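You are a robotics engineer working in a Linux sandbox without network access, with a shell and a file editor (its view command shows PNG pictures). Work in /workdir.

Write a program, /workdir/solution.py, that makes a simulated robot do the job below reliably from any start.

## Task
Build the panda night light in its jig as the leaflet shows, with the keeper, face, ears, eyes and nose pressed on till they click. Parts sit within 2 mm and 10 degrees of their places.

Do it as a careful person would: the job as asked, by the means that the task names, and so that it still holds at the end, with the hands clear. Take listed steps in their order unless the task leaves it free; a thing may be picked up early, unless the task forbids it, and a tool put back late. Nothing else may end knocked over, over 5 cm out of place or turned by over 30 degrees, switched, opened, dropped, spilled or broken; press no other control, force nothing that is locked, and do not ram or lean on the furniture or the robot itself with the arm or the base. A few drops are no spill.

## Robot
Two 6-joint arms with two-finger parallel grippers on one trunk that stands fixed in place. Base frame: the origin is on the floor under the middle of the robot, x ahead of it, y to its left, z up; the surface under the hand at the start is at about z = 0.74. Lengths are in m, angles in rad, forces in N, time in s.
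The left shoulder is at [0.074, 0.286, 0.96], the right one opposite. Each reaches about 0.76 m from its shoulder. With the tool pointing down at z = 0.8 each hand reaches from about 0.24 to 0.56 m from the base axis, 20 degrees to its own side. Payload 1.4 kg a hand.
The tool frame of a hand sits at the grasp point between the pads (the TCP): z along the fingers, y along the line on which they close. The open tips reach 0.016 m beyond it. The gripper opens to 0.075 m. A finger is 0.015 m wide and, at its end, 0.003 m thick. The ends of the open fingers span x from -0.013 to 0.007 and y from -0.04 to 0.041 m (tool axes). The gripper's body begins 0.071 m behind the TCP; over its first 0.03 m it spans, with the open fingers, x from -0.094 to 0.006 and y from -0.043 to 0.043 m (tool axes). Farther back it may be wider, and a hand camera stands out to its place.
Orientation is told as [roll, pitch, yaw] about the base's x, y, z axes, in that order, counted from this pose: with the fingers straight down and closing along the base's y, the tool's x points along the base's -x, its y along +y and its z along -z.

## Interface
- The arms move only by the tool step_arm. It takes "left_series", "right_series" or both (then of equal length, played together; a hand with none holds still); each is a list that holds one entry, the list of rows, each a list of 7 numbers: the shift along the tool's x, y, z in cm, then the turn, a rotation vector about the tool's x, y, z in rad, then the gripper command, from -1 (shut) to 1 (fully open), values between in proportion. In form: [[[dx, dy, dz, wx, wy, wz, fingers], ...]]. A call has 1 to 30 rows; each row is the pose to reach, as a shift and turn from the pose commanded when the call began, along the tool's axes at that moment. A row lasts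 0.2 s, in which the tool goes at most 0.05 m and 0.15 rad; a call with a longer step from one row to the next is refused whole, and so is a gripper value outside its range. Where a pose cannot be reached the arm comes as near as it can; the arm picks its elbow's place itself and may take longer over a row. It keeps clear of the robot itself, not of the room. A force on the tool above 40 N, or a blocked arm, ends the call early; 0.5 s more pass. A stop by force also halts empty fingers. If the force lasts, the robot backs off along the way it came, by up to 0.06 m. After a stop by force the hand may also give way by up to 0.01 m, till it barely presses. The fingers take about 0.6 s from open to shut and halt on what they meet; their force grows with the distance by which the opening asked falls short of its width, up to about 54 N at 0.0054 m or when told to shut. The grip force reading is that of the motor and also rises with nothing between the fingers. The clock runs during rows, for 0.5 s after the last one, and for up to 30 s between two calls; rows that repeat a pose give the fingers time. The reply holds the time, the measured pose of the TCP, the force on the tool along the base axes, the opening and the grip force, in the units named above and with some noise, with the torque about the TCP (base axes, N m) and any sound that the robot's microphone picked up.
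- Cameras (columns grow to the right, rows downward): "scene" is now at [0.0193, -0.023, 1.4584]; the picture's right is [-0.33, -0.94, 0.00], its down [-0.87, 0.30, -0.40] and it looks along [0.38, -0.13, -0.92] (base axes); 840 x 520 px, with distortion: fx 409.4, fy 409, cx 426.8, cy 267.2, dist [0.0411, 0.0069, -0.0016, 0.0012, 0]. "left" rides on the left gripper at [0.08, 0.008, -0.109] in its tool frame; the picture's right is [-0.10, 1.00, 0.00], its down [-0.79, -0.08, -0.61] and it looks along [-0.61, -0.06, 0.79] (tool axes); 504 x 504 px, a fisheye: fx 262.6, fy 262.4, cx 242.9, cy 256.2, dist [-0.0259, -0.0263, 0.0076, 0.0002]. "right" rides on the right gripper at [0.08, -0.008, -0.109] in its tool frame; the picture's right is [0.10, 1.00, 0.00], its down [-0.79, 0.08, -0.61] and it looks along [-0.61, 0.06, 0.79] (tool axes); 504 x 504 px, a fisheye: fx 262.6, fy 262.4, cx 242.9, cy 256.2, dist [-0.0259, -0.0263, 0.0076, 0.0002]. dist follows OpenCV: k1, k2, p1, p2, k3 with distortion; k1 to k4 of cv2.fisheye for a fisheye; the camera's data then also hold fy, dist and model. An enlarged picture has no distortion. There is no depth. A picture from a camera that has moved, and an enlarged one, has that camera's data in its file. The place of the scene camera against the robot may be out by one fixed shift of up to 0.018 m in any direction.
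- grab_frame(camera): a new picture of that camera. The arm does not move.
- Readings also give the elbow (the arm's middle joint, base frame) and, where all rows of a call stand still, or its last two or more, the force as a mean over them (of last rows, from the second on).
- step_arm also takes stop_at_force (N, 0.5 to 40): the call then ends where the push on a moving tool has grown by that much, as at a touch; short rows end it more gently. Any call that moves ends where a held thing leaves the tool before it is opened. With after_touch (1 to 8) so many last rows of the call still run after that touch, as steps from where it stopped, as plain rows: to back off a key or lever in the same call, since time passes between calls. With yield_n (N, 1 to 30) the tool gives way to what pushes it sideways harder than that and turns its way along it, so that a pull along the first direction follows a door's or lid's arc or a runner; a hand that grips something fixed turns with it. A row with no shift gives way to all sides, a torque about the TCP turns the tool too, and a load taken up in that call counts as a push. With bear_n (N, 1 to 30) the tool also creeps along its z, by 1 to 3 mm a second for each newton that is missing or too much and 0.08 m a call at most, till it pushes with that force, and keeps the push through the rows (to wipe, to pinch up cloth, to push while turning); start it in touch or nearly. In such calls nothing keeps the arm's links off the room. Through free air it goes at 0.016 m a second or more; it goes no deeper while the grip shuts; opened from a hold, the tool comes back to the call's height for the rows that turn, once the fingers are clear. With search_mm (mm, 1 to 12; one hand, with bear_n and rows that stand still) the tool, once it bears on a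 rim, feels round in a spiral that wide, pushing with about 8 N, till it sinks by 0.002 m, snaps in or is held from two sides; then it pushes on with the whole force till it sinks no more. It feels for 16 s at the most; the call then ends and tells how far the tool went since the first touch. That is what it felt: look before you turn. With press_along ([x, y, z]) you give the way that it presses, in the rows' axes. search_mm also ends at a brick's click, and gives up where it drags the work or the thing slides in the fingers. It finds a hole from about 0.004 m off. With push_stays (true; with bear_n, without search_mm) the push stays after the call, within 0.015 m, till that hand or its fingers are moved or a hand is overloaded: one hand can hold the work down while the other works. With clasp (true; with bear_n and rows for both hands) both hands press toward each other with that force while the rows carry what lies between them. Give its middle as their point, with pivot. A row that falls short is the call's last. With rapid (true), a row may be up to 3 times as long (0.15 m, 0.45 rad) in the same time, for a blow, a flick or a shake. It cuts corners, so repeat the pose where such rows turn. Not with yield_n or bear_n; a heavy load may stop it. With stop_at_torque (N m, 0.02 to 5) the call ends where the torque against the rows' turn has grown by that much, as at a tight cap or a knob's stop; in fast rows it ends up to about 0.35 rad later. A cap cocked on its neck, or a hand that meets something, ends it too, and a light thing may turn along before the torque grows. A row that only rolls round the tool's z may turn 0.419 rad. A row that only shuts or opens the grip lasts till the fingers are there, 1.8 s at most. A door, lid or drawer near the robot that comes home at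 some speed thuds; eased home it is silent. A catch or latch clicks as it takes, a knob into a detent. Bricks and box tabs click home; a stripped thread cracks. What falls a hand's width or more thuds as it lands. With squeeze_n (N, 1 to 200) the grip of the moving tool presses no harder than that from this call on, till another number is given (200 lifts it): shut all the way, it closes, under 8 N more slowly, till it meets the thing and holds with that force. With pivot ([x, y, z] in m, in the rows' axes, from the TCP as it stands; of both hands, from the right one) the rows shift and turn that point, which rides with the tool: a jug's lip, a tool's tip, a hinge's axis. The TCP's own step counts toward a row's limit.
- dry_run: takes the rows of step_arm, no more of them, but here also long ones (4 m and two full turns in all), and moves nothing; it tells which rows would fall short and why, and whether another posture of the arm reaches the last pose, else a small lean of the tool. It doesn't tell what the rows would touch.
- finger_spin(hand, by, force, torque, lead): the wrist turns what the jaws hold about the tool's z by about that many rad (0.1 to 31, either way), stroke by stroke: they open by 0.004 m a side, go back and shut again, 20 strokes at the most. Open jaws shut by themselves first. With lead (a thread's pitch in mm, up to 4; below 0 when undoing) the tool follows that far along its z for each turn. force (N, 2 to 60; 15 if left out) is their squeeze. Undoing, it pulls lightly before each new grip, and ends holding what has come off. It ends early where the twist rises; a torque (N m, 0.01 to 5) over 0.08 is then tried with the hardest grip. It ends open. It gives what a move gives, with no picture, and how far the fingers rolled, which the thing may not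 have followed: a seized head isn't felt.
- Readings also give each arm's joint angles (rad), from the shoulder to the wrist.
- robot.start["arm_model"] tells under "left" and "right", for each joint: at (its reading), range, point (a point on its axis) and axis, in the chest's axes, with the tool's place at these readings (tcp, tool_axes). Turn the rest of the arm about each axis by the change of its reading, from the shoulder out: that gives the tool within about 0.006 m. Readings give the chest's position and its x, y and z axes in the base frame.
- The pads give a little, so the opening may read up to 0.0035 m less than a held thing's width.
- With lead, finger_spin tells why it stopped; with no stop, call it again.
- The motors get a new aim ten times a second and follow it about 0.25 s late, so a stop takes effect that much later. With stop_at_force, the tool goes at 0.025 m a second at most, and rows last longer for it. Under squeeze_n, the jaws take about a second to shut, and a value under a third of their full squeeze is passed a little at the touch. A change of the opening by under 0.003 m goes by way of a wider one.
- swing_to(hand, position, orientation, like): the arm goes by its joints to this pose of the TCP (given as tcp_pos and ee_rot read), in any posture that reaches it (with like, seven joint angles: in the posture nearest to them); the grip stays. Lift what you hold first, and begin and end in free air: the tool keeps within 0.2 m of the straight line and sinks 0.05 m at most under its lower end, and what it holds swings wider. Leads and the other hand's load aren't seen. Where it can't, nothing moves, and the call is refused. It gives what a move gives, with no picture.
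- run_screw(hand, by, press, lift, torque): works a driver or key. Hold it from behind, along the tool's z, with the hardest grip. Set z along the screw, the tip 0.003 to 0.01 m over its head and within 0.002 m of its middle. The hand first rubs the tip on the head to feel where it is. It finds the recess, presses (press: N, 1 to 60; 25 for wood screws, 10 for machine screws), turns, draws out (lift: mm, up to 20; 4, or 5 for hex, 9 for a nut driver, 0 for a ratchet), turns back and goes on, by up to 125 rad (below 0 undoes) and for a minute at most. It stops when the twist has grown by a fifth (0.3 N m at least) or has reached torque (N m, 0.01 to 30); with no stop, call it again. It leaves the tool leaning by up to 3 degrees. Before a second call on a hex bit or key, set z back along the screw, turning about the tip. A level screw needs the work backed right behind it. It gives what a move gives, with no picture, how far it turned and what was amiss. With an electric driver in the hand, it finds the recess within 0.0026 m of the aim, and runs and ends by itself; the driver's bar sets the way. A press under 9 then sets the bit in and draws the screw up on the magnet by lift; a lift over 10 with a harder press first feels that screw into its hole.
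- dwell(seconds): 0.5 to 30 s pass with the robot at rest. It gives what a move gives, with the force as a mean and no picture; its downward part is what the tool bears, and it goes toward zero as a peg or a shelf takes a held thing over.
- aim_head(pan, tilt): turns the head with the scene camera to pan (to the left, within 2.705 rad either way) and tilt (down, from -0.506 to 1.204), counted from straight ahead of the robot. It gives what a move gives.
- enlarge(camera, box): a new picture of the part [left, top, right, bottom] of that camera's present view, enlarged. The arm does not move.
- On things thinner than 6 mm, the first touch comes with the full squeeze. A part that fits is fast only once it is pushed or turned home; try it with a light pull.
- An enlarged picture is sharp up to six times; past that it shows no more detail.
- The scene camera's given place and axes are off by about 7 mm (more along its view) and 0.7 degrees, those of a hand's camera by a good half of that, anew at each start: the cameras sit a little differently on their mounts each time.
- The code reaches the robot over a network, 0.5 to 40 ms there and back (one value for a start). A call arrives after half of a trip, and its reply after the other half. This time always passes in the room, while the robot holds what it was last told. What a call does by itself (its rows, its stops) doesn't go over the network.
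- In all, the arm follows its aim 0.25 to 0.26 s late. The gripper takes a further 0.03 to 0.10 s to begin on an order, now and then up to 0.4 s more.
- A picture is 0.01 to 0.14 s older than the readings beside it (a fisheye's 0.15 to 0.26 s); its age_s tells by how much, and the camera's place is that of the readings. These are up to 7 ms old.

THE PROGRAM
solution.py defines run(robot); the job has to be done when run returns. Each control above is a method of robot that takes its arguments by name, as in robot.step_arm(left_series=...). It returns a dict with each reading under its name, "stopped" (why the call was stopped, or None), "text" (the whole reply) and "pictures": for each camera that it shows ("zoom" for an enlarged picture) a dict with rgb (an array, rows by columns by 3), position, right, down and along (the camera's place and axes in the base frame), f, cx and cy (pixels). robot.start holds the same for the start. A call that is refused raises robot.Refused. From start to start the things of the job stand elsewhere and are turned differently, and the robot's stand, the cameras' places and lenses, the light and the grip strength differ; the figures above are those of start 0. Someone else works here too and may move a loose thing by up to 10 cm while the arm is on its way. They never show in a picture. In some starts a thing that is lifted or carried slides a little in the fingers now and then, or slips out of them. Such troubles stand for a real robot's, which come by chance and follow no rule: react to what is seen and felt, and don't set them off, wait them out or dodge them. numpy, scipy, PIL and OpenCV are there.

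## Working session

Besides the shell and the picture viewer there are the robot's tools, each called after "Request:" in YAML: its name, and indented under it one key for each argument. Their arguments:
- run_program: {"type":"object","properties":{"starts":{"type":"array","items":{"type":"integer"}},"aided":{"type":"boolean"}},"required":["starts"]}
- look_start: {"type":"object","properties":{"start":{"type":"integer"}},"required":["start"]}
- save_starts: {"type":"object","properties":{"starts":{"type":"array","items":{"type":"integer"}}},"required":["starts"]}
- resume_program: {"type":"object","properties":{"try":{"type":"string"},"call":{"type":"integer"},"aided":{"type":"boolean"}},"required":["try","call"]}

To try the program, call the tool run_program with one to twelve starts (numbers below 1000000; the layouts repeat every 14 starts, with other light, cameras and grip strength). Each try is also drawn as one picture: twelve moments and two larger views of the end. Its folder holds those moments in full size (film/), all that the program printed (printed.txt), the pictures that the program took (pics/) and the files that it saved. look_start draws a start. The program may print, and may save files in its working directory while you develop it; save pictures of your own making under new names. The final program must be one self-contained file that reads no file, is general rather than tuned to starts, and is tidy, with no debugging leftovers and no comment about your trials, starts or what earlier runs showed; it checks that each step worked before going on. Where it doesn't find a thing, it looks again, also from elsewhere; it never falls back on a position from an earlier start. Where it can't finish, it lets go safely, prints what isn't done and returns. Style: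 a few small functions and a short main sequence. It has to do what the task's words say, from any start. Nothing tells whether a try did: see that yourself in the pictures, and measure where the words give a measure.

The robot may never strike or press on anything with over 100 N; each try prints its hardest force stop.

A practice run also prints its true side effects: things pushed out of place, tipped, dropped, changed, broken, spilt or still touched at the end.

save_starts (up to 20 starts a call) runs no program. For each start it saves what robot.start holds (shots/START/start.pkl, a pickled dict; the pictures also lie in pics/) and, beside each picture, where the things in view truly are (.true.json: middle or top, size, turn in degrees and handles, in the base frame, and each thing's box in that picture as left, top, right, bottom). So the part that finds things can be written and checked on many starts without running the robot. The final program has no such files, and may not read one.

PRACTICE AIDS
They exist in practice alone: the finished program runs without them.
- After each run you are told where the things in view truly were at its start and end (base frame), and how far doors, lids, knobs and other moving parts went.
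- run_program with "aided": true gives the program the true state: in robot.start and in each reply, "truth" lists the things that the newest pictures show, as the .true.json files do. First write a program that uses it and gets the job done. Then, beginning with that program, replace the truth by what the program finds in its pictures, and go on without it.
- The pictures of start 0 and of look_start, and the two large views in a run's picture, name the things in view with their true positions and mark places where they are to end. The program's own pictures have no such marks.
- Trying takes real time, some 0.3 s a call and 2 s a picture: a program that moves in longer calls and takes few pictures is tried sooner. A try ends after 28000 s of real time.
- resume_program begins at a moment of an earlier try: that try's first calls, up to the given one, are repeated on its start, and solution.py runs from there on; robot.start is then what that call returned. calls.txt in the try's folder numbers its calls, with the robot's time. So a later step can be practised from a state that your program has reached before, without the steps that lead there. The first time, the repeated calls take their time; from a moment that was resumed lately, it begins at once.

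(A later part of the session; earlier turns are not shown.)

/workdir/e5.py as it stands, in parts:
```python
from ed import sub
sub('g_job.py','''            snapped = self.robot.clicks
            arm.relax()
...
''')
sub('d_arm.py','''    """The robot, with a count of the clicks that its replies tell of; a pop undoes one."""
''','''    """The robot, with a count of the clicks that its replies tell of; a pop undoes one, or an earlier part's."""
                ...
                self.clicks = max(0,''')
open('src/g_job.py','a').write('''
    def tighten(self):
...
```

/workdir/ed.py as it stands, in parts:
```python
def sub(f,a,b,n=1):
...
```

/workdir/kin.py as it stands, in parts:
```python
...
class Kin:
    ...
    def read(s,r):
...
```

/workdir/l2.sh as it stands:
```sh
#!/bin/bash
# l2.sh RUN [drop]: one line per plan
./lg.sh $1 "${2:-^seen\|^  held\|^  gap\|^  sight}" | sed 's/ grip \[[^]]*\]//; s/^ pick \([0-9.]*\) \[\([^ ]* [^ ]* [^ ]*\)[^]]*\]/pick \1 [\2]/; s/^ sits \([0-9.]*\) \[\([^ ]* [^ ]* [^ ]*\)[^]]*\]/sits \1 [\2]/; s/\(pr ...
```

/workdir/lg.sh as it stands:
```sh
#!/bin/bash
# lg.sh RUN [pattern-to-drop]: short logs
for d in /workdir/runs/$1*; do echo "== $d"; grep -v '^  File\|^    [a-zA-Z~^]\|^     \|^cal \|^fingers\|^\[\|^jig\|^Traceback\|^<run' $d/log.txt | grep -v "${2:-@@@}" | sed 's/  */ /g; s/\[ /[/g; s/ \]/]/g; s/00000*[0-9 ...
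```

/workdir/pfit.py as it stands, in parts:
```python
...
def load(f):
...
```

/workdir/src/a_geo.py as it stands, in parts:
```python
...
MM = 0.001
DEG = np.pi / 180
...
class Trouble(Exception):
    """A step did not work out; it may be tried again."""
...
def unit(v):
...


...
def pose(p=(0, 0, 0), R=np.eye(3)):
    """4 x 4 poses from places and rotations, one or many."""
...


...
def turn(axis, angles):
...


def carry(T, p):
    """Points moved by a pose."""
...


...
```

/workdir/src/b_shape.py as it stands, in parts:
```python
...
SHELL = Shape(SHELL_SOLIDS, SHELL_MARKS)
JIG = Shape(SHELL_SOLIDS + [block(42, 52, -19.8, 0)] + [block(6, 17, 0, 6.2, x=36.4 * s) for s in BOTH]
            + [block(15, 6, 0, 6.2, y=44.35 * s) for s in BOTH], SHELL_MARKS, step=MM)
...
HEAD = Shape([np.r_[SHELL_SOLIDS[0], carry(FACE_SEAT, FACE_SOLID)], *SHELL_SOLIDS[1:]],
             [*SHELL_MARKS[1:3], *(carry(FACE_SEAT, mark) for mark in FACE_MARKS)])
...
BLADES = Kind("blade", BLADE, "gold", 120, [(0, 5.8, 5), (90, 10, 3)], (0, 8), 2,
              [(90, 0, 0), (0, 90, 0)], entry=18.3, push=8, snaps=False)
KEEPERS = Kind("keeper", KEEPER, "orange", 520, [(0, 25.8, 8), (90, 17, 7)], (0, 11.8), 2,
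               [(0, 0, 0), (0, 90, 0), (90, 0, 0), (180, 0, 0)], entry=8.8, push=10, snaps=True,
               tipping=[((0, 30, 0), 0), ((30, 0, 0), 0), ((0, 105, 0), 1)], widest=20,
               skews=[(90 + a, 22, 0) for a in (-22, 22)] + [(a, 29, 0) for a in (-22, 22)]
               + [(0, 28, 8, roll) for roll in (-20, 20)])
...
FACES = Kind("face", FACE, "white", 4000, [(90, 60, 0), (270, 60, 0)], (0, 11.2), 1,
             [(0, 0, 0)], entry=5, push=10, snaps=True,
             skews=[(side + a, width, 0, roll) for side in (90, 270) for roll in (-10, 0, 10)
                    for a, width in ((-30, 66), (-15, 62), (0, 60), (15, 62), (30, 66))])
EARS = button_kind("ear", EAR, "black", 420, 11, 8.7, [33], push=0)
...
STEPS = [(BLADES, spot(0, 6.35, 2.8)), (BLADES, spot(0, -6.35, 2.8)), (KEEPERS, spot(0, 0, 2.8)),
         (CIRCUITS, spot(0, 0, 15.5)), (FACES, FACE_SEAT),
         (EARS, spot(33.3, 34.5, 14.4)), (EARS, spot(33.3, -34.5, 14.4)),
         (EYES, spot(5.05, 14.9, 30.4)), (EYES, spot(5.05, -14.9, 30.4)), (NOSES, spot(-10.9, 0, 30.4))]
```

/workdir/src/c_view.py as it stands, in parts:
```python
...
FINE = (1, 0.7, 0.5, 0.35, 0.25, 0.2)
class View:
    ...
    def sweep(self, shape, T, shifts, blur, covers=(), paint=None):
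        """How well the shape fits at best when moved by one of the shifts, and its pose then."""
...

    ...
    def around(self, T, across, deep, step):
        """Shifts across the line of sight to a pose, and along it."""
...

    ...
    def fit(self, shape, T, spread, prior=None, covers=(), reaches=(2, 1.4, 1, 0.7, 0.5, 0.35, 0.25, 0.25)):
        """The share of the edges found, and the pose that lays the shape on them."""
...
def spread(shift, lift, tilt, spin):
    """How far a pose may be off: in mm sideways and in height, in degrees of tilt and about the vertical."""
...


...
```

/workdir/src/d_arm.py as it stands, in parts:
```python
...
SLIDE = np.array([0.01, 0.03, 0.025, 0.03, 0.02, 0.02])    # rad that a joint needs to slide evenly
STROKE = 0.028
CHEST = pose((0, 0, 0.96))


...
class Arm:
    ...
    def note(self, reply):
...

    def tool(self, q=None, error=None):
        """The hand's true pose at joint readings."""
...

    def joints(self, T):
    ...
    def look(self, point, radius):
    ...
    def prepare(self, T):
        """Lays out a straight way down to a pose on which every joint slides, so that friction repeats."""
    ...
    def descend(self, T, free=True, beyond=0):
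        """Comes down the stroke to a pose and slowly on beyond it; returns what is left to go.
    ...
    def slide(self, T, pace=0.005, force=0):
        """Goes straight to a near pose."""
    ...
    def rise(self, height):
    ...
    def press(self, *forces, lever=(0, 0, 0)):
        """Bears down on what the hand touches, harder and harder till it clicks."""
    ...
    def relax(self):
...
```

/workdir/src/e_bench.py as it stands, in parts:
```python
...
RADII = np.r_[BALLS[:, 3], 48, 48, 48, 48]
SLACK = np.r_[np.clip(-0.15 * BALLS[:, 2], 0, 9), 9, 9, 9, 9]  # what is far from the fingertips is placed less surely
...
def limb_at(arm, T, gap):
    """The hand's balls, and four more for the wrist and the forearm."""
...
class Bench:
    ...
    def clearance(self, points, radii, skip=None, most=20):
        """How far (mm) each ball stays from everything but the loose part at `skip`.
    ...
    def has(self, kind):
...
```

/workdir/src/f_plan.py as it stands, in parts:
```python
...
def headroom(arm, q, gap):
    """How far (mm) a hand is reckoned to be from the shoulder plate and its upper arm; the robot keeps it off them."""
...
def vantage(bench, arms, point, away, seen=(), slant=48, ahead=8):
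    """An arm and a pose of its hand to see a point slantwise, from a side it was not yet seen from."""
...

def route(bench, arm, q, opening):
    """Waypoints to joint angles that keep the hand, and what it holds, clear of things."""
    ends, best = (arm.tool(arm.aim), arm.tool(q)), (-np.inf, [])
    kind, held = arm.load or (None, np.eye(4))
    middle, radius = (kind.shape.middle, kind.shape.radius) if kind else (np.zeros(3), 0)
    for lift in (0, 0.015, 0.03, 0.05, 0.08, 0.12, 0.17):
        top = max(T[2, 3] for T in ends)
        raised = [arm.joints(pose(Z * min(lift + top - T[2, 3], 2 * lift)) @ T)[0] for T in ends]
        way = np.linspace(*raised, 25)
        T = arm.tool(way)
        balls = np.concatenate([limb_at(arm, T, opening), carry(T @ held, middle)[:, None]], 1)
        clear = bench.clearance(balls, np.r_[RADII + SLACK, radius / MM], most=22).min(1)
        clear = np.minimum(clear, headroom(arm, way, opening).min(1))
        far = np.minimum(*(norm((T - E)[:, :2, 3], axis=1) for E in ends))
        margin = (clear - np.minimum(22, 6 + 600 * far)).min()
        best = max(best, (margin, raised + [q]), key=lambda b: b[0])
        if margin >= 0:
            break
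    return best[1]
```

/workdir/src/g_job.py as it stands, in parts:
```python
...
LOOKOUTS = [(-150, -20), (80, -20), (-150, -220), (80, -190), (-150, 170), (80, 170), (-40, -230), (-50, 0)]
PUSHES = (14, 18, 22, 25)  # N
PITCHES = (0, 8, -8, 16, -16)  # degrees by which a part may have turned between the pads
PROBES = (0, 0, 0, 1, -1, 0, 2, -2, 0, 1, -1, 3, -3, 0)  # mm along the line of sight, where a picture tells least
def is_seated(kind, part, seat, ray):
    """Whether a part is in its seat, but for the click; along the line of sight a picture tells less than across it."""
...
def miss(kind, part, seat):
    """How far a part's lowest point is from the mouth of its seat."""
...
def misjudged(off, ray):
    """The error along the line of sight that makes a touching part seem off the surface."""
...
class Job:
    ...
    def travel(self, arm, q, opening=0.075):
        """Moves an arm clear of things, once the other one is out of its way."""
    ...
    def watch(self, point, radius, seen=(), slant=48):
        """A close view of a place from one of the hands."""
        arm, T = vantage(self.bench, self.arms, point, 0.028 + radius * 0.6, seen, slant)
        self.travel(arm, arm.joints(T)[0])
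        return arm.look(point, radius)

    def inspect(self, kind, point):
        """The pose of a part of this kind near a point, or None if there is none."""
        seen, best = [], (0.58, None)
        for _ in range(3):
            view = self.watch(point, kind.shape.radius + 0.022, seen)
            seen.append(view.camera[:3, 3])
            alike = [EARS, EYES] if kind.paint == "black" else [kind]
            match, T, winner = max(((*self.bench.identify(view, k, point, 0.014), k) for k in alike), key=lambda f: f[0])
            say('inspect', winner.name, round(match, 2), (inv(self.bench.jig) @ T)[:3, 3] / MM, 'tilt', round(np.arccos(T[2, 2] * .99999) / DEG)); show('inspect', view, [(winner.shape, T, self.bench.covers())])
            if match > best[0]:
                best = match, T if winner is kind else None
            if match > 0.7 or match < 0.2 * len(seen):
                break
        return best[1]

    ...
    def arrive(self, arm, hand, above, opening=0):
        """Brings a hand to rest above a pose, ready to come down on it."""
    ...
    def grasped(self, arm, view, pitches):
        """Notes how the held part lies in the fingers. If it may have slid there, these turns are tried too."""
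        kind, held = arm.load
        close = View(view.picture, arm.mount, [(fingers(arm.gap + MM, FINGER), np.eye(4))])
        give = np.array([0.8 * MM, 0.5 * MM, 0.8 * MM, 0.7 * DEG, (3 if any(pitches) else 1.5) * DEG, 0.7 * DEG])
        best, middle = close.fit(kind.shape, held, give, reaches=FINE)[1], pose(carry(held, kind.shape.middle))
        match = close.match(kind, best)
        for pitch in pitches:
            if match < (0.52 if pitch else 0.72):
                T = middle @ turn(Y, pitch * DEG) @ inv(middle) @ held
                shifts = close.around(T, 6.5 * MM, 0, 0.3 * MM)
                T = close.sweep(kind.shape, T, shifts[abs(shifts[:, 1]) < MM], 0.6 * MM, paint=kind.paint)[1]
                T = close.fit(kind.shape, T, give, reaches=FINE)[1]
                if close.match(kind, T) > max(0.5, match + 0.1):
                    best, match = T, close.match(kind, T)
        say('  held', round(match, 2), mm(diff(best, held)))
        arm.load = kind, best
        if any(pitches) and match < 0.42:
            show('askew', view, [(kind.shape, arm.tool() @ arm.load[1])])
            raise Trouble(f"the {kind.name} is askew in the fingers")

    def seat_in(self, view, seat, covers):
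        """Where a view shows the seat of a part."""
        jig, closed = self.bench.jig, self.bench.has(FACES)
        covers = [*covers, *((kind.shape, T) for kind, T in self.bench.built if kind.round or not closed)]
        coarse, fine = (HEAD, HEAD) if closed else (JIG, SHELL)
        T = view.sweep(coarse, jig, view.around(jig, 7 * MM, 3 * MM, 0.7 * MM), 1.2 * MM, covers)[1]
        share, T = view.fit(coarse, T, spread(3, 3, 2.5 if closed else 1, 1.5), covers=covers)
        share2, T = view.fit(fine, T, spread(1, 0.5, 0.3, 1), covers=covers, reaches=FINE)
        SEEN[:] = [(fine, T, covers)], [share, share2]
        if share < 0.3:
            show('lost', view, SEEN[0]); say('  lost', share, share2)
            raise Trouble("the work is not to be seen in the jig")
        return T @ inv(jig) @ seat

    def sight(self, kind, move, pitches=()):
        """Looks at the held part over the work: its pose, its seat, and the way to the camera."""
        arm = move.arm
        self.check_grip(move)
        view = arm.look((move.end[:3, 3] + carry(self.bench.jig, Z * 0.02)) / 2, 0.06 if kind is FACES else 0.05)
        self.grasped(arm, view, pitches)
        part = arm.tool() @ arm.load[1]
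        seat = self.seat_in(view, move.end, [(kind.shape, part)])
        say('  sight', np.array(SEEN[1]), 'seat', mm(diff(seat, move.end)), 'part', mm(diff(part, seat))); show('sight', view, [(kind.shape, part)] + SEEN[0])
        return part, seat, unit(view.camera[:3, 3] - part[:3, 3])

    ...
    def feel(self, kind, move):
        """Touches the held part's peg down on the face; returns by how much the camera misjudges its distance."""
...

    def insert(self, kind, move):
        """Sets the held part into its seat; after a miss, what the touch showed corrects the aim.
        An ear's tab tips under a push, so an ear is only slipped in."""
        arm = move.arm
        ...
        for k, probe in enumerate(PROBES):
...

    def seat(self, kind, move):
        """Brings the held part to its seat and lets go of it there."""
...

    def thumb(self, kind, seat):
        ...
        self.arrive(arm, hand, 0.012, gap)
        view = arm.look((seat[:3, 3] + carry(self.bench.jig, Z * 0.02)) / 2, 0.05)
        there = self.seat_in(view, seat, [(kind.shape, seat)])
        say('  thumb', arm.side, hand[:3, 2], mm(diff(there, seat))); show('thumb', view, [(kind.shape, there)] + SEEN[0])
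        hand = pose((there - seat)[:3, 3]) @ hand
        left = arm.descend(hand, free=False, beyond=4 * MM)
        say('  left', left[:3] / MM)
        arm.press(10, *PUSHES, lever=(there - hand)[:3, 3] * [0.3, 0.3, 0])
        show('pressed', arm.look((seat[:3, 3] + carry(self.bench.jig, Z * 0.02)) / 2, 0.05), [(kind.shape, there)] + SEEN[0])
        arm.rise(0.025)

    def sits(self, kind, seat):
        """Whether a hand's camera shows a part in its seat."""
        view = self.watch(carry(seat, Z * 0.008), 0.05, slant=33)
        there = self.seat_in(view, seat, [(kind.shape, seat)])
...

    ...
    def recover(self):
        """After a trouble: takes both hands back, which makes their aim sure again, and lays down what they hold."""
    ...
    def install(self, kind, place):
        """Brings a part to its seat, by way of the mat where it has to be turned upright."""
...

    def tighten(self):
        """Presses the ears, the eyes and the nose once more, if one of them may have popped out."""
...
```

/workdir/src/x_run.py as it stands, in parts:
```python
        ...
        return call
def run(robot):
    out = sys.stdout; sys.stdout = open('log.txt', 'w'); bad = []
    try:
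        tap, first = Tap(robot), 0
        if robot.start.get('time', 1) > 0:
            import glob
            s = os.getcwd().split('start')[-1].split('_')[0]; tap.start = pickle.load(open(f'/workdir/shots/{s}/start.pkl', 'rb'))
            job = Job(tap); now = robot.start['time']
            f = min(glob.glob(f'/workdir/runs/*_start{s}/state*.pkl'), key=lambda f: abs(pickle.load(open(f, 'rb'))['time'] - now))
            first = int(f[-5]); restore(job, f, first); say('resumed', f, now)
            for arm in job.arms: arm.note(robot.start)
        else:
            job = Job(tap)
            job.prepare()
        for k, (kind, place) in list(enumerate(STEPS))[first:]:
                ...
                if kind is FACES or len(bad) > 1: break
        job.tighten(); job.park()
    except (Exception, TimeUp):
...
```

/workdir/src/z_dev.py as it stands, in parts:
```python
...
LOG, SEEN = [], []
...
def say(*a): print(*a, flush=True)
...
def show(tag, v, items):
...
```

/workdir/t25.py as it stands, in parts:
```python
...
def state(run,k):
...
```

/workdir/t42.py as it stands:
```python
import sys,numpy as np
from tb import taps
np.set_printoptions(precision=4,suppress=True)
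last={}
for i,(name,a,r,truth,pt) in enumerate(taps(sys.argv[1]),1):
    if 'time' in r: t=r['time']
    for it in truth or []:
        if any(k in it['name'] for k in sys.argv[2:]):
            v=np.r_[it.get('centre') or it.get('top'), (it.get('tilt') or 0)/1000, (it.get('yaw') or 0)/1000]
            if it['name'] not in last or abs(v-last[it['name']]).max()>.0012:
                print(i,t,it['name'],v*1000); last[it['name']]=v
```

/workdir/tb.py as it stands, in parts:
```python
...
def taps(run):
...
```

View /workdir/m.png

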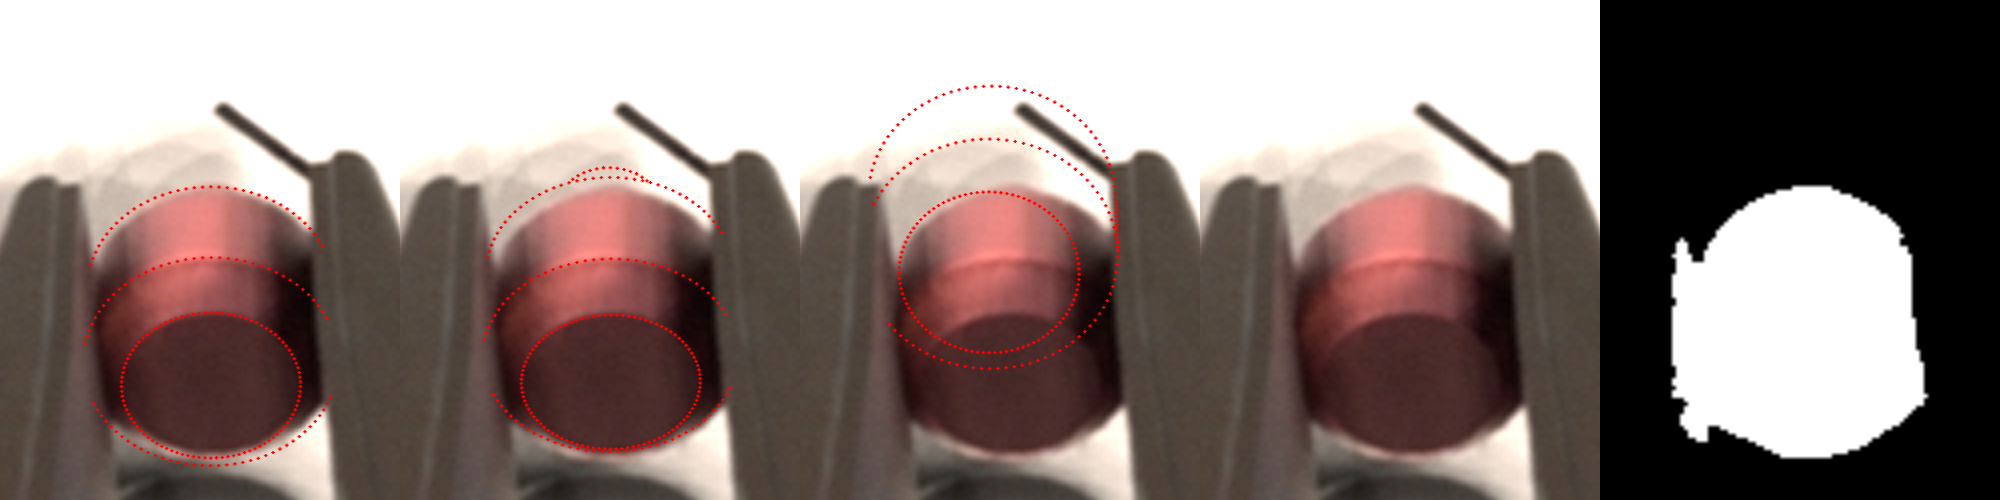

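```bash
cd /workdir && cp -r src src_bak10 && cat ed.py && cat > e6.py <<'E'
from ed import sub
s=open('src/f_plan.py').read(); s=s[:s.index('def route(')]+'''def route(bench, arm, q, opening):
    """Waypoints to joint angles that keep the hand, and what it holds, clear of things."""
    ends, ways = (arm.tool(arm.aim), arm.tool(q)), []
    kind, held = arm.load or (None, np.eye(4))
    middle, radius = (kind.shape.middle, kind.shape.radius) if kind else (np.zeros(3), 0)
    top = max(T[2, 3] for T in ends)
    for lift in (0, 0.015, 0.03, 0.045, 0.06, 0.08, 0.12, 0.17):
        raised = [arm.joints(pose(Z * min(lift + top - T[2, 3], 2 * lift)) @ T)[0] for T in ends]
        way = np.linspace(*raised, 25)
        T = arm.tool(way)
        balls = np.concatenate([limb_at(arm, T, opening), carry(T @ held, middle)[:, None]], 1)
        far = np.minimum(*(norm((balls - end)[..., :2], axis=-1) for end in balls[[0, -1]]))
        wish = np.minimum(22, 6 + 600 * far)
        lacks = (wish - bench.clearance(balls - Z * SAG, np.r_[RADII + SLACK, radius / MM], most=22),
                 wish[:, :-1] * 0.7 - headroom(arm, way, opening))
        lack = norm([max(each.max(), 0) for each in lacks])
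        ways.append((lack + 15 * lift, raised + [q]))
        if not lack:
            break
    return min(ways, key=lambda way: way[0])[1]


'''
open('src/f_plan.py','w').write(s)
sub('d_arm.py','STROKE = 0.028\n','STROKE = 0.028\nSAG = 0.02  # by which a rising hand may stay below its aim\n')
sub('g_job.py','''        """A close view of a place from one of the hands."""
        arm, T = vantage(self.bench, self.arms, point, 0.028 + radius * 0.6, seen, slant)
        self.travel(arm, arm.joints(T)[0])
        return arm.look(point, radius)
''','''        """Brings one of the hands' cameras close to a place; returns that arm."""
        arm, T = vantage(self.bench, self.arms, point, 0.028 + radius * 0.6, seen, slant)
        self.travel(arm, arm.joints(T)[0])
        return arm
''')
sub('g_job.py','''        seen, best = [], (0.58, None)
        for _ in range(3):
            view = self.watch(point, kind.shape.radius + 0.022, seen)
''','''        seen, best, radius = [], (0.58, None), kind.shape.radius + 0.022
        for _ in range(3):
            view = self.watch(point, radius, seen).look(point, radius)
''')
sub('g_job.py','max(0.5, match + 0.1)','max(0.44, match + 0.1)')
s=open('src/g_job.py').read()
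a,b=s.index('    def seat_in('),s.index('    def sight(')
s=s[:a]+'''    def look_at_work(self, arm, seat, radius=0.05):
        return arm.look((seat[:3, 3] + carry(self.bench.jig, Z * 0.02)) / 2, radius)

    def seat_in(self, view, seat, covers):
        """Where a view shows the seat of a part."""
        jig, closed = self.bench.jig, self.bench.has(FACES)
        covers = [*covers, *((kind.shape, T) for kind, T in self.bench.built if kind.round or not closed)]
        shifts, yaws = view.around(jig, 7 * MM, 3 * MM, 0.7 * MM), turn(Z, SHELL_PLAY)
        if closed:
            share, work, how = 0, HEAD, dict(spread=spread(3, 3, 2.5, 2), covers=covers)
            starts = [view.sweep(HEAD, jig @ yaw, shifts, 1.2 * MM, covers)[1] for yaw in yaws]
        else:
            T = view.sweep(JIG, jig, shifts, 1.2 * MM, covers)[1]
            share, T = view.fit(JIG, T, spread(3, 3, 1, 1.5), covers=covers)
            starts, work, how = T @ yaws, SHELL, dict(spread=spread(1, 0.5, 0.3, 1), covers=covers, reaches=FINE)
        found, T = view.fit(work, max((view.fit(work, T, **how) for T in starts), key=lambda fit: fit[0])[1], **how)
        SEEN[:] = [(work, T, covers)], [share, found]
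        if max(share, found) < 0.3:
            show('lost', view, SEEN[0]); say('  lost', share, found)
            raise Trouble("the work is not to be seen in the jig")
        return T @ inv(jig) @ seat

'''+s[b:]
a,b=s.index('    def insert('),s.index('    def seat(')
s=s[:a]+'''    def peck(self, kind, arm, hand, push):
        """Brings the held part down on the mouth of its seat and beyond; returns how deep it went before any push."""
        arm.descend(hand, free=False, beyond=4.5 * MM if kind is EARS else min(kind.entry + 4 * MM, 13 * MM))
        depth = (hand - arm.tool())[2, 3]
        if kind is BLADES and depth > 2.6 * MM:
            arm.slide(pose(-Z * (kind.entry + 3 * MM)) @ hand)
        if kind.push and (kind is not BLADES or depth > 2.6 * MM):
            arm.press(push)
        return depth

    def insert(self, kind, move):
        """Sets the held part into its seat; after a miss, what the touch showed corrects the aim.
        An ear's tab tips under a push, so an ear is only slipped in."""
        arm, outward = move.arm, unit((move.end - self.bench.jig)[:3, 3] * [1, 1, 0] + 1e-9)
        shift = felt = self.feel(kind, move) if kind.round else np.zeros(3)
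        entry = pose(Z * kind.entry) @ move.end @ inv(arm.load[1])
        for k, probe in enumerate(PROBES):
            if k % 4 == 0:
                self.arrive(arm, pose(shift) @ entry, 0.014 if kind is EARS else 0.007)
                entry = self.entry(kind, move, (0,) if kind is BLADES and k < 8 else PITCHES)
            probe = unit(entry[:3, :3] @ (arm.mount - arm.load[1])[:3, 3]) * [1, 1, 0] * probe * MM
            depth = self.peck(kind, arm, pose(shift + probe) @ entry, kind.push + k / 2)
            say('  PECK', k, 'depth %.1f %.1f' % (depth / MM, (pose(shift) @ entry - arm.tool())[2, 3] / MM), 'shift', shift / MM)
            if self.robot.clicks:
                return
            if kind is EARS and (shift - felt)[2] - depth > 3 * MM:  # it has caught on the edge of the face
                shift = shift + probe + outward * 2 * MM
                arm.rise(0.008)
                continue
            arm.relax()
            part, seat, ray = self.sight(kind, move)
            off = miss(kind, part, seat)
            if is_seated(kind, pose(-felt) @ part, seat, ray) or kind is BLADES and off[2] < -6 * MM:
                return arm.press(*PUSHES * (kind in (KEEPERS, FACES)))
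            if off[2] > -4 * MM:
                bias = misjudged(off, ray) if (off - felt)[2] < 3 * MM else felt
                shift = (shift - (off - bias - probe) * (0.8 if k == 0 else 0.55)) * [1, 1, 0] + Z * bias[2]
            arm.rise(0.008 - min(off[2], 0))
            if norm(shift[:2]) > 7 * MM:
                shift = felt
        raise Trouble(f"the {kind.name} does not go in")

'''+s[b:]
open('src/g_job.py','w').write(s)
sub('g_job.py','arm.look((move.end[:3, 3] + carry(self.bench.jig, Z * 0.02)) / 2, 0.06 if kind is FACES else 0.05)','self.look_at_work(arm, move.end, 0.06 if kind is FACES else 0.05)')
sub('g_job.py','        view = arm.look((seat[:3, 3] + carry(self.bench.jig, Z * 0.02)) / 2, 0.05)\n','        view = self.look_at_work(arm, seat)\n')
sub('g_job.py',"        show('pressed', arm.look((seat[:3, 3] + carry(self.bench.jig, Z * 0.02)) / 2, 0.05), [(kind.shape, there)] + SEEN[0])\n",'')
sub('g_job.py','view = self.watch(carry(seat, Z * 0.008), 0.05, slant=33)','view = self.look_at_work(self.watch(carry(seat, Z * 0.008), 0.05, slant=33), seat, 0.055)')
sub('g_job.py','PUSHES = (14','SHELL_PLAY = np.array([0, 3, -3]) * DEG  # how the shell may be turned in the jig\nPUSHES = (14')
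sub('g_job.py','''        left = arm.descend(hand, free=False, beyond=4 * MM)
        say('  left', left[:3] / MM)
''','''        arm.descend(hand, free=False, beyond=4 * MM)
''')
sub('g_job.py','''    def tighten(self):''','''    def finish(self):
        """Lets go of all and takes both hands back."""
        for _ in range(3 if self.bench else 0):
            with suppress(Trouble):
                return self.recover()

    def tighten(self):''')
open('src/y_main.py','w').write('''

def run(robot):
    job = Job(robot)
    try:
        job.prepare()
        for kind, place in STEPS:
            job.install(kind, place)
        job.tighten()
    except Trouble as trouble:
        missing = STEPS[len(job.bench.built):] if job.bench else STEPS
        print(f"Not finished: {trouble}. Not in yet: {', '.join(kind.name for kind, _ in missing) or 'nothing'}.")
    job.finish()
''')
E
PYTHONPATH=. python3 e6.py && sed -i 's/job.tighten(); job.park()/job.tighten(); job.finish()/' src/x_run.py && ./build.sh src/z_dev.py src/x_run.py && cat > t48.py <<'E'
from t25 import *
from tb import taps
import time
# replays the start and end of each long travel through route()
run=sys.argv[1]; n=0; prev=None
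for i,(name,a,r,truth,pt) in enumerate(taps(run),1):
    if name in('step_arm','swing_to'):
        if name=='step_arm' and i in eval(sys.argv[3]):
            B,arms=state(run,int(sys.argv[2])); side='left' if 'left_series' in a else 'right'; arm=arms[side=='right']
            arm.note({**r,'text':''}); q=arm.q; arm.note({**prev,'text':''}); arm.aim=arm.joints(pose(Z*.02)@arm.tool())[0]; t=time.time()
            w=route(B,arm,q,.075); print(i,[((inv(B.jig)@arm.tool(x))[:3,3]/MM).round() for x in [arm.aim,*w]],time.time()-t)
        prev=r
E
python3 t48.py 037_start53 6 '[359,361,363]'; python3 t48.py 037_start43 0 '[10,12,15,18,20,22]'
```

```text
def sub(f,a,b,n=1):
    f='/workdir/src/'+f; s=open(f).read(); assert a in s,(f,a); open(f,'w').write(s.replace(a,b,n))
359 [array([ 27., -30.,  74.]), array([ 27., -30., 100.]), array([ 37., -28., 100.]), array([ 37., -28.,  85.])] 0.09017634391784668
361 [array([ 37., -28., 105.]), array([ 37., -28., 105.]), array([-330.,  363.,  251.]), array([-330.,  363.,  251.])] 0.045706987380981445
363 [array([-330.,  363.,  271.]), array([-319.,  369.,  285.]), array([  7., -21., 110.]), array([  7., -21.,  80.])] 0.06274056434631348
10 [array([ -5.,  33., 114.]), array([ -5.,  33., 114.]), array([-140.,   95.,   68.]), array([-140.,   95.,   68.])] 0.013709068298339844
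12 [array([-140.,   95.,   88.]), array([-140.,   95.,  109.]), array([-84., 145., 109.]), array([-84., 145.,  94.])] 0.023390769958496094
15 [array([-42., 108.,  88.]), array([-42., 108., 103.]), array([-110.,  116.,   78.]), array([-110.,  116.,   48.])] 0.02823019027709961
18 [array([-40., 100.,  88.]), array([-40., 100., 103.]), array([-142.,    1.,   93.]), array([-142.,    1.,   63.])] 0.026793479919433594
20 [array([-142.,    1.,   83.]), array([-142.,    1.,   99.]), array([ 60., 103.,  98.]), array([ 60., 103.,  73.])] 0.08665585517883301
22 [array([ 60., 103.,  93.]), array([ 60., 103., 108.]), array([-20., -30.,  84.]), array([-20., -30.,  54.])] 0.0876624584197998
```

Request:
run_program:
  starts: [57,67,69,51,50,54]
  aided: true

```text
start 57: the program ran to its end; ended at 1715 s after 549 calls; force stops 1, the hardest at 40 N; side effects: none; picture: runs/038_start57/film.png
truly, at the start (base frame, m): green circuit board middle [0.365, 0.125, 0.766], turned -90.0 degrees; flat mains blade middle [0.445, 0.129, 0.766], turned -90.0 degrees; flat mains blade middle [0.445, 0.091, 0.766], turned -90.0 degrees; orange pin keeper middle [0.516, 0.048, 0.748], turned 101.0 degrees; white panda face middle [0.461, -0.187, 0.76], turned 165.0 degrees; black panda ear middle [0.312, -0.189, 0.761], turned -39.0 degrees; black panda ear middle [0.379, -0.14, 0.763], turned -80.0 degrees; panda eye middle [0.48, 0.134, 0.759], turned -35.0 degrees; panda eye middle [0.51, -0.053, 0.747], turned 32.0 degrees; pink panda nose middle [0.277, 0.01, 0.747], turned -59.0 degrees; black shade ring middle [0.36, 0.395, 0.758], turned -90.0 degrees; round white bulb middle [0.357, 0.295, 0.791], turned -90.0 degrees; pink outlet face middle [0.39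, -0.315, 0.758], turned -90.0 degrees; night light back shell middle [0.441, -0.005, 0.783], turned -90.0 degrees; night light work board middle [0.4, -0.005, 0.759], turned -90.0 degrees; shaded lamp work board middle [0.425, 0.51, 0.757], turned -90.0 degrees
truly, at the end (base frame, m): green circuit board middle [0.435, -0.005, 0.793], turned 90.0 degrees; orange pin keeper middle [0.435, -0.005, 0.781], turned 91.0 degrees; white panda face middle [0.435, -0.005, 0.795], turned -89.0 degrees; black panda ear middle [0.468, 0.03, 0.789], turned -99.0 degrees; black panda ear middle [0.469, -0.039, 0.789], turned 99.0 degrees; panda eye middle [0.44, -0.02, 0.804], turned 122.0 degrees; panda eye middle [0.44, 0.01, 0.804], turned 23.0 degrees; pink panda nose middle [0.424, -0.005, 0.804], turned -92.0 degrees; round white bulb middle [0.357, 0.295, 0.791], turned -90.0 degrees; pink outlet face middle [0.327, -0.38, 0.758], turned -90.0 degrees; black shade ring middle [0.36, 0.395, 0.758], turned -90.0 degrees; pink outlet face middle [0.39, -0.38, 0.758], turned -90.0 degrees; upper block shell middle [0.343, -0.555, 0.759], turned -90.0 degrees; pink outlet face middle [0.39, -0.315, 0.758], turned -90.0 degrees; shaded lamp work board middle [0.425, 0.51, 0.757], turned -90.0 degrees; brass contact strip middle [0.45, -0.35, 0.761], turned -90.0 degrees
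not in: []

start 67: the program ran to its end; ended at 955 s after 332 calls; force stops 0; side effects: none; picture: runs/038_start67/film.png
truly, at the start (base frame, m): green circuit board middle [0.465, 0.175, 0.766], turned -90.0 degrees; orange pin keeper middle [0.373, 0.159, 0.746], turned 177.0 degrees; white panda face middle [0.555, -0.146, 0.76], turned 33.0 degrees; black panda ear middle [0.385, -0.034, 0.748], turned 21.0 degrees; black panda ear middle [0.515, 0.229, 0.761], turned 39.0 degrees; panda eye middle [0.382, -0.158, 0.747], turned 175.0 degrees; pink panda nose middle [0.546, -0.078, 0.759], turned 167.0 degrees; upper block shell middle [0.443, -0.505, 0.759], turned -90.0 degrees; pink outlet face middle [0.427, -0.33, 0.758], turned -90.0 degrees; black shade ring middle [0.46, 0.445, 0.758], turned -90.0 degrees; round white bulb middle [0.457, 0.345, 0.791], turned -90.0 degrees; pink outlet face middle [0.49, -0.33, 0.758], turned -90.0 degrees; extension block work board middle [0.505, -0.505, 0.775], turned -90.0 degrees; pink outlet face middle [0.49, -0.265, 0.758], turned -90.0 degrees; shaded lamp work board middle [0.525, 0.56, 0.757], turned -90.0 degrees; lower block shell middle [0.55, -0.505, 0.765], turned -90.0 degrees
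truly, at the end (base frame, m): green circuit board middle [0.535, 0.046, 0.793], turned -90.0 degrees; orange pin keeper middle [0.535, 0.045, 0.781], turned 91.0 degrees; white panda face middle [0.555, -0.146, 0.76], turned 33.0 degrees; black panda ear middle [0.385, -0.034, 0.748], turned 21.0 degrees; black panda ear middle [0.515, 0.229, 0.761], turned 39.0 degrees; panda eye middle [0.593, 0.005, 0.759], turned -63.0 degrees; panda eye middle [0.382, -0.158, 0.747], turned 175.0 degrees; pink panda nose middle [0.546, -0.078, 0.759], turned 167.0 degrees; round white bulb middle [0.457, 0.345, 0.791], turned -90.0 degrees; pink outlet face middle [0.427, -0.33, 0.758], turned -90.0 degrees; black shade ring middle [0.46, 0.445, 0.758], turned -90.0 degrees; upper block shell middle [0.443, -0.505, 0.759], turned -90.0 degrees; pink outlet face middle [0.49, -0.33, 0.758], turned -90.0 degrees; pink outlet face middle [0.49, -0.265, 0.758], turned -90.0 degrees; extension block work board middle [0.505, -0.505, 0.775], turned -90.0 degrees; brass contact strip middle [0.55, -0.3, 0.761], turned -90.0 degrees
not in: ['face']

start 69: the program ran to its end; ended at 2382 s after 760 calls; force stops 0; side effects: none; picture: runs/038_start69/film.png
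truly, at the start (base frame, m): green circuit board middle [0.465, 0.125, 0.766], turned -90.0 degrees; flat mains blade middle [0.545, 0.129, 0.766], turned -90.0 degrees; flat mains blade middle [0.545, 0.091, 0.766], turned -90.0 degrees; orange pin keeper middle [0.662, 0.131, 0.746], turned -66.0 degrees; white panda face middle [0.558, -0.093, 0.76], turned -165.0 degrees; black panda ear middle [0.557, -0.266, 0.748], turned 151.0 degrees; black panda ear middle [0.405, 0.019, 0.761], turned -131.0 degrees; panda eye middle [0.625, 0.029, 0.747], turned 78.0 degrees; panda eye middle [0.492, -0.273, 0.746], turned 180.0 degrees; pink panda nose middle [0.38, -0.024, 0.747], turned 50.0 degrees; black shade ring middle [0.46, 0.395, 0.758], turned -90.0 degrees; round white bulb middle [0.457, 0.295, 0.791], turned -90.0 degrees; night light work board middle [0.5, -0.005, 0.759], turned -90.0 degrees; night light back shell middle [0.541, -0.005, 0.783], turned -90.0 degrees; pink outlet face middle [0.49, -0.315, 0.758], turned -90.0 degrees; pink outlet face middle [0.427, -0.38, 0.758], turned -90.0 degrees
truly, at the end (base frame, m): green circuit board middle [0.535, -0.005, 0.793], turned -86.0 degrees; white panda face middle [0.535, -0.005, 0.795], turned -87.0 degrees; black panda ear middle [0.571, -0.037, 0.789], turned 100.0 degrees; black panda ear middle [0.567, 0.031, 0.789], turned 151.0 degrees; panda eye middle [0.539, 0.011, 0.804], turned -108.0 degrees; panda eye middle [0.54, -0.019, 0.804], turned -118.0 degrees; pink panda nose middle [0.524, -0.005, 0.804], turned 124.0 degrees; pink outlet face middle [0.427, -0.38, 0.758], turned -90.0 degrees; round white bulb middle [0.457, 0.295, 0.791], turned -90.0 degrees; black shade ring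 middle [0.46, 0.395, 0.758], turned -90.0 degrees; upper block shell middle [0.443, -0.555, 0.759], turned -90.0 degrees; pink outlet face middle [0.49, -0.38, 0.758], turned -90.0 degrees; pink outlet face middle [0.49, -0.315, 0.758], turned -90.0 degrees; shaded lamp work board middle [0.525, 0.51, 0.757], turned -90.0 degrees; extension block work board middle [0.505, -0.555, 0.775], turned -90.0 degrees; brass contact strip middle [0.55, -0.35, 0.761], turned -90.0 degrees
not in: []

start 51: the program ran to its end; ended at 1278 s after 407 calls; force stops 0; side effects: panda back tipped; panda back was pushed out of place; picture: runs/038_start51/film.png
truly, at the start (base frame, m): green circuit board middle [0.265, 0.125, 0.766], turned -90.0 degrees; flat mains blade middle [0.345, 0.129, 0.766], turned -90.0 degrees; flat mains blade middle [0.345, 0.091, 0.766], turned -90.0 degrees; orange pin keeper middle [0.391, 0.036, 0.758], turned 3.0 degrees; white panda face middle [0.214, -0.183, 0.76], turned 84.0 degrees; black panda ear middle [0.412, -0.088, 0.748], turned 127.0 degrees; black panda ear middle [0.338, -0.181, 0.761], turned -32.0 degrees; panda eye middle [0.364, -0.086, 0.759], turned 115.0 degrees; panda eye middle [0.205, 0.107, 0.759], turned 77.0 degrees; pink panda nose middle [0.282, -0.034, 0.759], turned 72.0 degrees; night light back shell middle [0.341, -0.005, 0.783], turned -90.0 degrees; night light work board middle [0.3, -0.005, 0.759], turned -90.0 degrees; round white bulb middle [0.257, 0.295, 0.791], turned -90.0 degrees; pink outlet face middle [0.29, -0.315, 0.758], turned -90.0 degrees; brass contact strip middle [0.35, -0.35, 0.761], turned -90.0 degrees; brass contact strip middle [0.39, -0.35, 0.761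], turned -90.0 degrees
truly, at the end (base frame, m): green circuit board middle [0.417, -0.005, 0.781], turned -149.0 degrees; flat mains blade middle [0.407, -0.01, 0.76], turned -148.0 degrees; flat mains blade middle [0.4, -0.014, 0.768], turned -149.0 degrees; orange pin keeper middle [0.41, -0.009, 0.772], turned -148.0 degrees; white panda face middle [0.418, -0.005, 0.782], turned -148.0 degrees; black panda ear middle [0.477, 0.033, 0.748], turned 99.0 degrees; black panda ear middle [0.453, -0.022, 0.754], turned 172.0 degrees; panda eye middle [0.461, -0.186, 0.748], turned 2.0 degrees; panda eye middle [0.205, 0.107, 0.759], turned 77.0 degrees; pink panda nose middle [0.282, -0.034, 0.759], turned 72.0 degrees; round white bulb middle [0.257, 0.295, 0.791], turned -90.0 degrees; pink outlet face middle [0.227, -0.38, 0.758], turned -90.0 degrees; black shade ring middle [0.26, 0.395, 0.758], turned -90.0 degrees; pink outlet face middle [0.29, -0.38, 0.758], turned -90.0 degrees; pink outlet face middle [0.29, -0.315, 0.758], turned -90.0 degrees; brass contact strip middle [0.35, -0.35, 0.761], turned -90.0 degrees
not in: ['ear', 'eye']

start 50: the program ran to its end; ended at 1146 s after 404 calls; force stops 0; side effects: none; picture: runs/038_start50/film.png
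truly, at the start (base frame, m): green circuit board middle [0.315, 0.075, 0.766], turned -90.0 degrees; flat mains blade middle [0.395, 0.079, 0.766], turned -90.0 degrees; flat mains blade middle [0.395, 0.041, 0.766], turned -90.0 degrees; orange pin keeper middle [0.471, 0.157, 0.746], turned 12.0 degrees; white panda face middle [0.292, -0.022, 0.76], turned -143.0 degrees; black panda ear middle [0.239, -0.272, 0.748], turned -32.0 degrees; black panda ear middle [0.417, -0.174, 0.761], turned -66.0 degrees; panda eye middle [0.368, -0.237, 0.759], turned -60.0 degrees; panda eye middle [0.463, -0.06, 0.747], turned -104.0 degrees; pink panda nose middle [0.416, 0.139, 0.759], turned -49.0 degrees; black shade ring middle [0.31, 0.345, 0.758], turned -90.0 degrees; shaded lamp work board middle [0.375, 0.46, 0.757], turned -90.0 degrees; night light back shell middle [0.391, -0.055, 0.783], turned -90.0 degrees; lamp plinth middle [0.425, 0.46, 0.769], turned -90.0 degrees; round white bulb middle [0.307, 0.245, 0.791], turned -90.0 degrees; night light work board middle [0.35, -0.055, 0.759], turned -90.0 degrees
truly, at the end (base frame, m): green circuit board middle [0.385, -0.055, 0.793], turned -92.0 degrees; flat mains blade middle [0.385, -0.048, 0.77], turned -93.0 degrees; flat mains blade middle [0.384, -0.061, 0.77], turned -92.0 degrees; orange pin keeper middle [0.385, -0.055, 0.781], turned -92.0 degrees; white panda face middle [0.385, -0.055, 0.795], turned -92.0 degrees; black panda ear middle [0.417, -0.091, 0.789], turned -99.0 degrees; black panda ear middle [0.42, -0.022, 0.789], turned 15.0 degrees; panda eye middle [0.389, -0.07, 0.804], turned -85.0 degrees; panda eye middle [0.39, -0.04, 0.804], turned -72.0 degrees; pink panda nose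 middle [0.374, -0.054, 0.804], turned -123.0 degrees; pink outlet face middle [0.277, -0.43, 0.758], turned -90.0 degrees; black shade ring middle [0.31, 0.345, 0.758], turned -90.0 degrees; pink outlet face middle [0.34, -0.365, 0.758], turned -90.0 degrees; pink outlet face middle [0.34, -0.43, 0.758], turned -90.0 degrees; round white bulb middle [0.307, 0.245, 0.791], turned -90.0 degrees; brass contact strip middle [0.4, -0.4, 0.761], turned -90.0 degrees
not in: []

start 54: the program ran to its end; ended at 2585 s after 878 calls; force stops 0; side effects: none; picture: runs/038_start54/film.png
truly, at the start (base frame, m): green circuit board middle [0.465, 0.075, 0.766], turned -90.0 degrees; orange pin keeper middle [0.475, 0.153, 0.758], turned -122.0 degrees; white panda face middle [0.559, -0.241, 0.76], turned 30.0 degrees; black panda ear middle [0.45, -0.219, 0.761], turned -109.0 degrees; black panda ear middle [0.468, 0.018, 0.761], turned 79.0 degrees; panda eye middle [0.375, -0.19, 0.747], turned -63.0 degrees; panda eye middle [0.482, -0.078, 0.759], turned -137.0 degrees; pink panda nose middle [0.631, -0.067, 0.747], turned -35.0 degrees; black shade ring middle [0.46, 0.345, 0.758], turned -90.0 degrees; night light work board middle [0.5, -0.055, 0.759], turned -90.0 degrees; night light back shell middle [0.541, -0.055, 0.783], turned -90.0 degrees; round white bulb middle [0.457, 0.245, 0.791], turned -90.0 degrees; shaded lamp work board middle [0.525, 0.46, 0.757], turned -90.0 degrees; pink outlet face middle [0.49, -0.365, 0.758], turned -90.0 degrees; lamp plinth middle [0.575, 0.46, 0.769], turned -90.0 degrees; pink outlet face middle [0.427, -0.43, 0.758], turned -90.0 degrees
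truly, at the end (base frame, m): green circuit board middle [0.536, -0.054, 0.793], turned -90.0 degrees; orange pin keeper middle [0.536, -0.054, 0.781], turned 90.0 degrees; white panda face middle [0.536, -0.054, 0.795], turned -90.0 degrees; black panda ear middle [0.569, -0.088, 0.789], turned -84.0 degrees; black panda ear middle [0.57, -0.019, 0.789], turned 130.0 degrees; panda eye middle [0.541, -0.039, 0.804], turned 175.0 degrees; panda eye middle [0.541, -0.069, 0.804], turned -21.0 degrees; pink panda nose middle [0.525, -0.054, 0.804], turned -49.0 degrees; pink outlet face middle [0.427, -0.43, 0.758], turned -90.0 degrees; black shade ring middle [0.46, 0.345, 0.758], turned -90.0 degrees; round white bulb middle [0.457, 0.245, 0.791], turned -90.0 degrees; pink outlet face middle [0.49, -0.43, 0.758], turned -90.0 degrees; pink outlet face middle [0.49, -0.365, 0.758], turned -90.0 degrees; upper block shell middle [0.443, -0.605, 0.759], turned -90.0 degrees; shaded lamp work board middle [0.525, 0.46, 0.757], turned -90.0 degrees; brass contact strip middle [0.55, -0.4, 0.761], turned -90.0 degrees
not in: []
```

```bash
cd /workdir; ./l2.sh 038_start67 | cut -c1-600; ./l2.sh 038_start51 | cut -c1-700; python3 t42.py 038_start51 "back shell" | head
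```

```text
== /workdir/runs/038_start67;inspect blade 0.77 [9.59 132.69 -0.82] tilt 0
PLAN blade 7.6 left seat [30.01 30.] 0.0058 0 t 145.2;pick 0.72 [-0.6 1.17 -0.46] 0.0108;left [0.44 -0.13 -0.59];press 8.0;PECK 0 depth 12.3 20.3;sits 0.81 [0.17 -0.43 -0.21];DONE blade 0 215.2;inspect blade 0.76 [9.81 95.16 -0.97] tilt 0
PLAN blade 8.9 left seat [30. 30.] 0.0058 0 t 230.7;pick 0.77 [-0.76 3.24 -0.08] 0.0218;left [0.65 0.71 0.19];press 8.0;PECK 0 depth 12.6 20.3;sits 0.81 [0.05 0.01 -0.15];DONE blade 0 301.8;inspect keeper 1.01 [-164.66 113.61 -31.72] tilt 1
PLAN keeper 13.5 left mat [7.56 7.5] 0.017 0 t 317.5;pick 1.06 [-2.71 2.2 0.71] 0.024;left [0.06 1.36 -0.45];inspect keeper 0.98 [-95.4 39.48 -19.78] tilt 0
PLAN keeper 5.0 left seat [29.99 30.] 0.017 0 t 401.8;pick 0.98 [-1.22 5.68 1.5] 0.024;left [-0.62 -0.07 1.09];press 10.0;PECK 0 depth 0.6 9.9;press 14;press 18;press 22;text 478.3 stopped in row 4 (left hand): the arm was blocked (hand on something outside);the commanded pose ;press 25;sits 0.99 [0.79 -0.25 0.59];thumb left [0.3 -0.17 -0.94] [-0.54 1.51 0.11 0.35 0.47 -0.22];snap;press 10;DONE keeper 1 519.7;text 524.7 left hand out of reach, approached as far as the arm can: row 22 (row 22: joint 4 at its end (1 is;TROUBLE the left arm was held up;inspect circuit board 1.02 [-72.17 129.86 -1
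PLAN circuit board 3.5 left seat [29.57 30.] 0.0131 0 t 537.3;pick 1.01 [0.43 2.32 -0.41] 0.0251;left [0.45 -0.03 0.03];press 7.0;PECK 0 depth 1.3 7.7;sits 1.04 [-0.25 -0.06 0.22];DONE circuit board 0 605.5;inspect face 0.17 [19.54 -192.82 -20.4] tilt 0;TROUBLE the face is not to be found;inspect face 0.09 [19.3 -192.28 -20.34] tilt 0;TROUBLE the face is not to be found;inspect face 0.17 [18.48 -192.64 -20.84] tilt 0;TROUBLE the face is not to be found;inspect face 0.17 [18.39 -192.7 -20.66] tilt 0;TROUBLE the face is not to be found;GAVE UP the face is not in;
== /workdir/runs/038_start51;inspect blade 0.78 [9.38 134. -0.94] tilt 0
PLAN blade 1.1 left seat [0.26 0.26] 0.01 0 t 150.6;pick 0.83 [-2.24 4.55 -0.05] 0.026;left [-0.14 -0.08 -0.27];PECK 0 depth 2.3 2.3;PECK 1 depth 0.5 0.5 shift [1.03 -1.23 -1.59];PECK 2 depth 0.7 0.7 shift [1.65 -1.71 -1.75];press 9.5;PECK 3 depth 13.1 18.3 shift [1.86 -1.23 -2.04];sits 0.66 [-0.37 0.33 -0.41];DONE blade 0 242.6;inspect blade 0.79 [4.67 96.34 -1.65] tilt 0
PLAN blade 1.1 left seat [0.26 0.26] 0.01 0 t 259.3;pick 0.82 [3.73 3.07 -0.82] 0.026;left [0.24 0.7 0.95];press 8.0;PECK 0 depth 3.3 3.4;press 8.5;PECK 1 depth 13.4 18.3 shift [0.28 -2.38 -2.85];sits 0.61 [-0.32 0.26 -0.34];DONE blade 0 333.1;inspect keeper 0.91 [53.22 42.09 -18.48] tilt 0
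PLAN keeper 2.0 left seat [0.32 0.26] 0.017 0 t 350.3;pick 0.77 [-0.26 0.77 1.52] 0.029;left [0.23 -0.07 0.92];snap;PECK 0 depth 8.1 8.1;DONE keeper 1 407.4;inspect circuit board 1.07 [-70.2 129.25 -12.02] tilt 0
PLAN circuit board 1.1 left seat [0.3 0.26] 0.0131 0 t 424.1;pick 1.04 [-4.88 3.27 1.28] 0.0291;left [0.26 0.8 0.32];press 7.0;PECK 0 depth 5.4 6.1;sits 0.93 [0.57 0.45 0.51];DONE circuit board 0 490.9;inspect face 0.95 [-126.46 -180.57 -17.33] tilt 1
PLAN face 21.2 left out [23.33 22.5] 0.066 0 t 498.7;pick 0.77 [4.72 5.52 2.27] 0.075;left [0.5 0.26 -0.29];inspect face 1.02 [-88.71 32.74 -20.08] tilt 0
PLAN face 0.9 left seat [0.47 0.26] 0.06 0 t 586.2;pick 1.04 [-6.14 6.38 1.16] 0.065;left [0.57 0.31 0.39];snap;press 10.0;PECK 0 depth 0.7 5.2;DONE face 1 644.5;inspect ear 0.87 [78.19 -78.89 -32.62] tilt 0
PLAN ear 2.4 right seat [7.44 7.5] 0.022 0 t 520.5;pick 0.6 [-0.01 -2.16 0.56] 0.027;left [-1.29 0.77 -0.04];PECK 0 depth -5.6 -5.6 shift [2.09 0.78 -2.7];PECK 1 depth -2.9 -2.9 shift [3.48 2.22 -2.7];PECK 2 depth 3.8 3.8 shift [3.31 1.9 -2.7];sits 0.02 [0.8 -0.39 -0.07];inspect ear 0.92 [3.83 -175.6 -14.66] tilt 0
PLAN ear 0.5 right seat [7.36 7.5] 0.022 0 t 789.4;pick 0.96 [-7.52 -1.83 0.92] 0.034;left [0.18 -0.14 0.17];PECK 0 depth 4.2 4.2 shift [0.53 0.38 -0.85];sits 0.99 [-0.64 -0.82 -0.08];thumb left [-0.07 -0.08 -0.99] [-2.51 2.97 2.46 0.38 0.75 0.61];snap;DONE ear 1 882.8;inspect ear 0.78 [144.33 40.26 -21.21] tilt 180;TROUBLE no way to take the ear;inspect ear 0.77 [143.9 39.9 -21.35] tilt 180;TROUBLE no way to take the ear;inspect ear 0.77 [144.43 40.02 -21.23] tilt 180;TROUBLE no way to take the ear;inspect ear 0.78 [144.42 38.92 -21.04] tilt 180;TROUBLE no way to take the ear;GAVE UP the ear is not in;inspect eye 0.95 [32.84 -82.51 -13.86] tilt 0
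PLAN eye 2.0 right seat [0.27 0.26] 0.016 0 t 882.8;pick 0.95 [-6.48 -0.18 -0.6] 0.032;left [-0.31 0.02 -0.23];press 6.0;PECK 0 depth 0.6 1.3 shift [0.83 0.09 -1.34];snap;press 6.5;PECK 1 depth 5.1 6.1 shift [1.89 -0.62 -1.48];text 1199.7 right hand out of reach, approached as far as the arm can: row 1 (row 1: the arm can't take that ;pop;TROUBLE the right arm was held up;lost 0 0.1602185941762079;TROUBLE the work is not to be seen in the jig;lost 0 0.18210077767817479;TROUBLE the work is not to be seen in the jig;lost 0 0.16894338658849709;TROUBLE the work is not to be seen in the jig;GAVE UP the eye is not in;
1 1.5 night light back shell [341.  -5. 783.   0. -90.]
387 1217.6 night light back shell [ 413.  -13.  773.   41. -149.]
```

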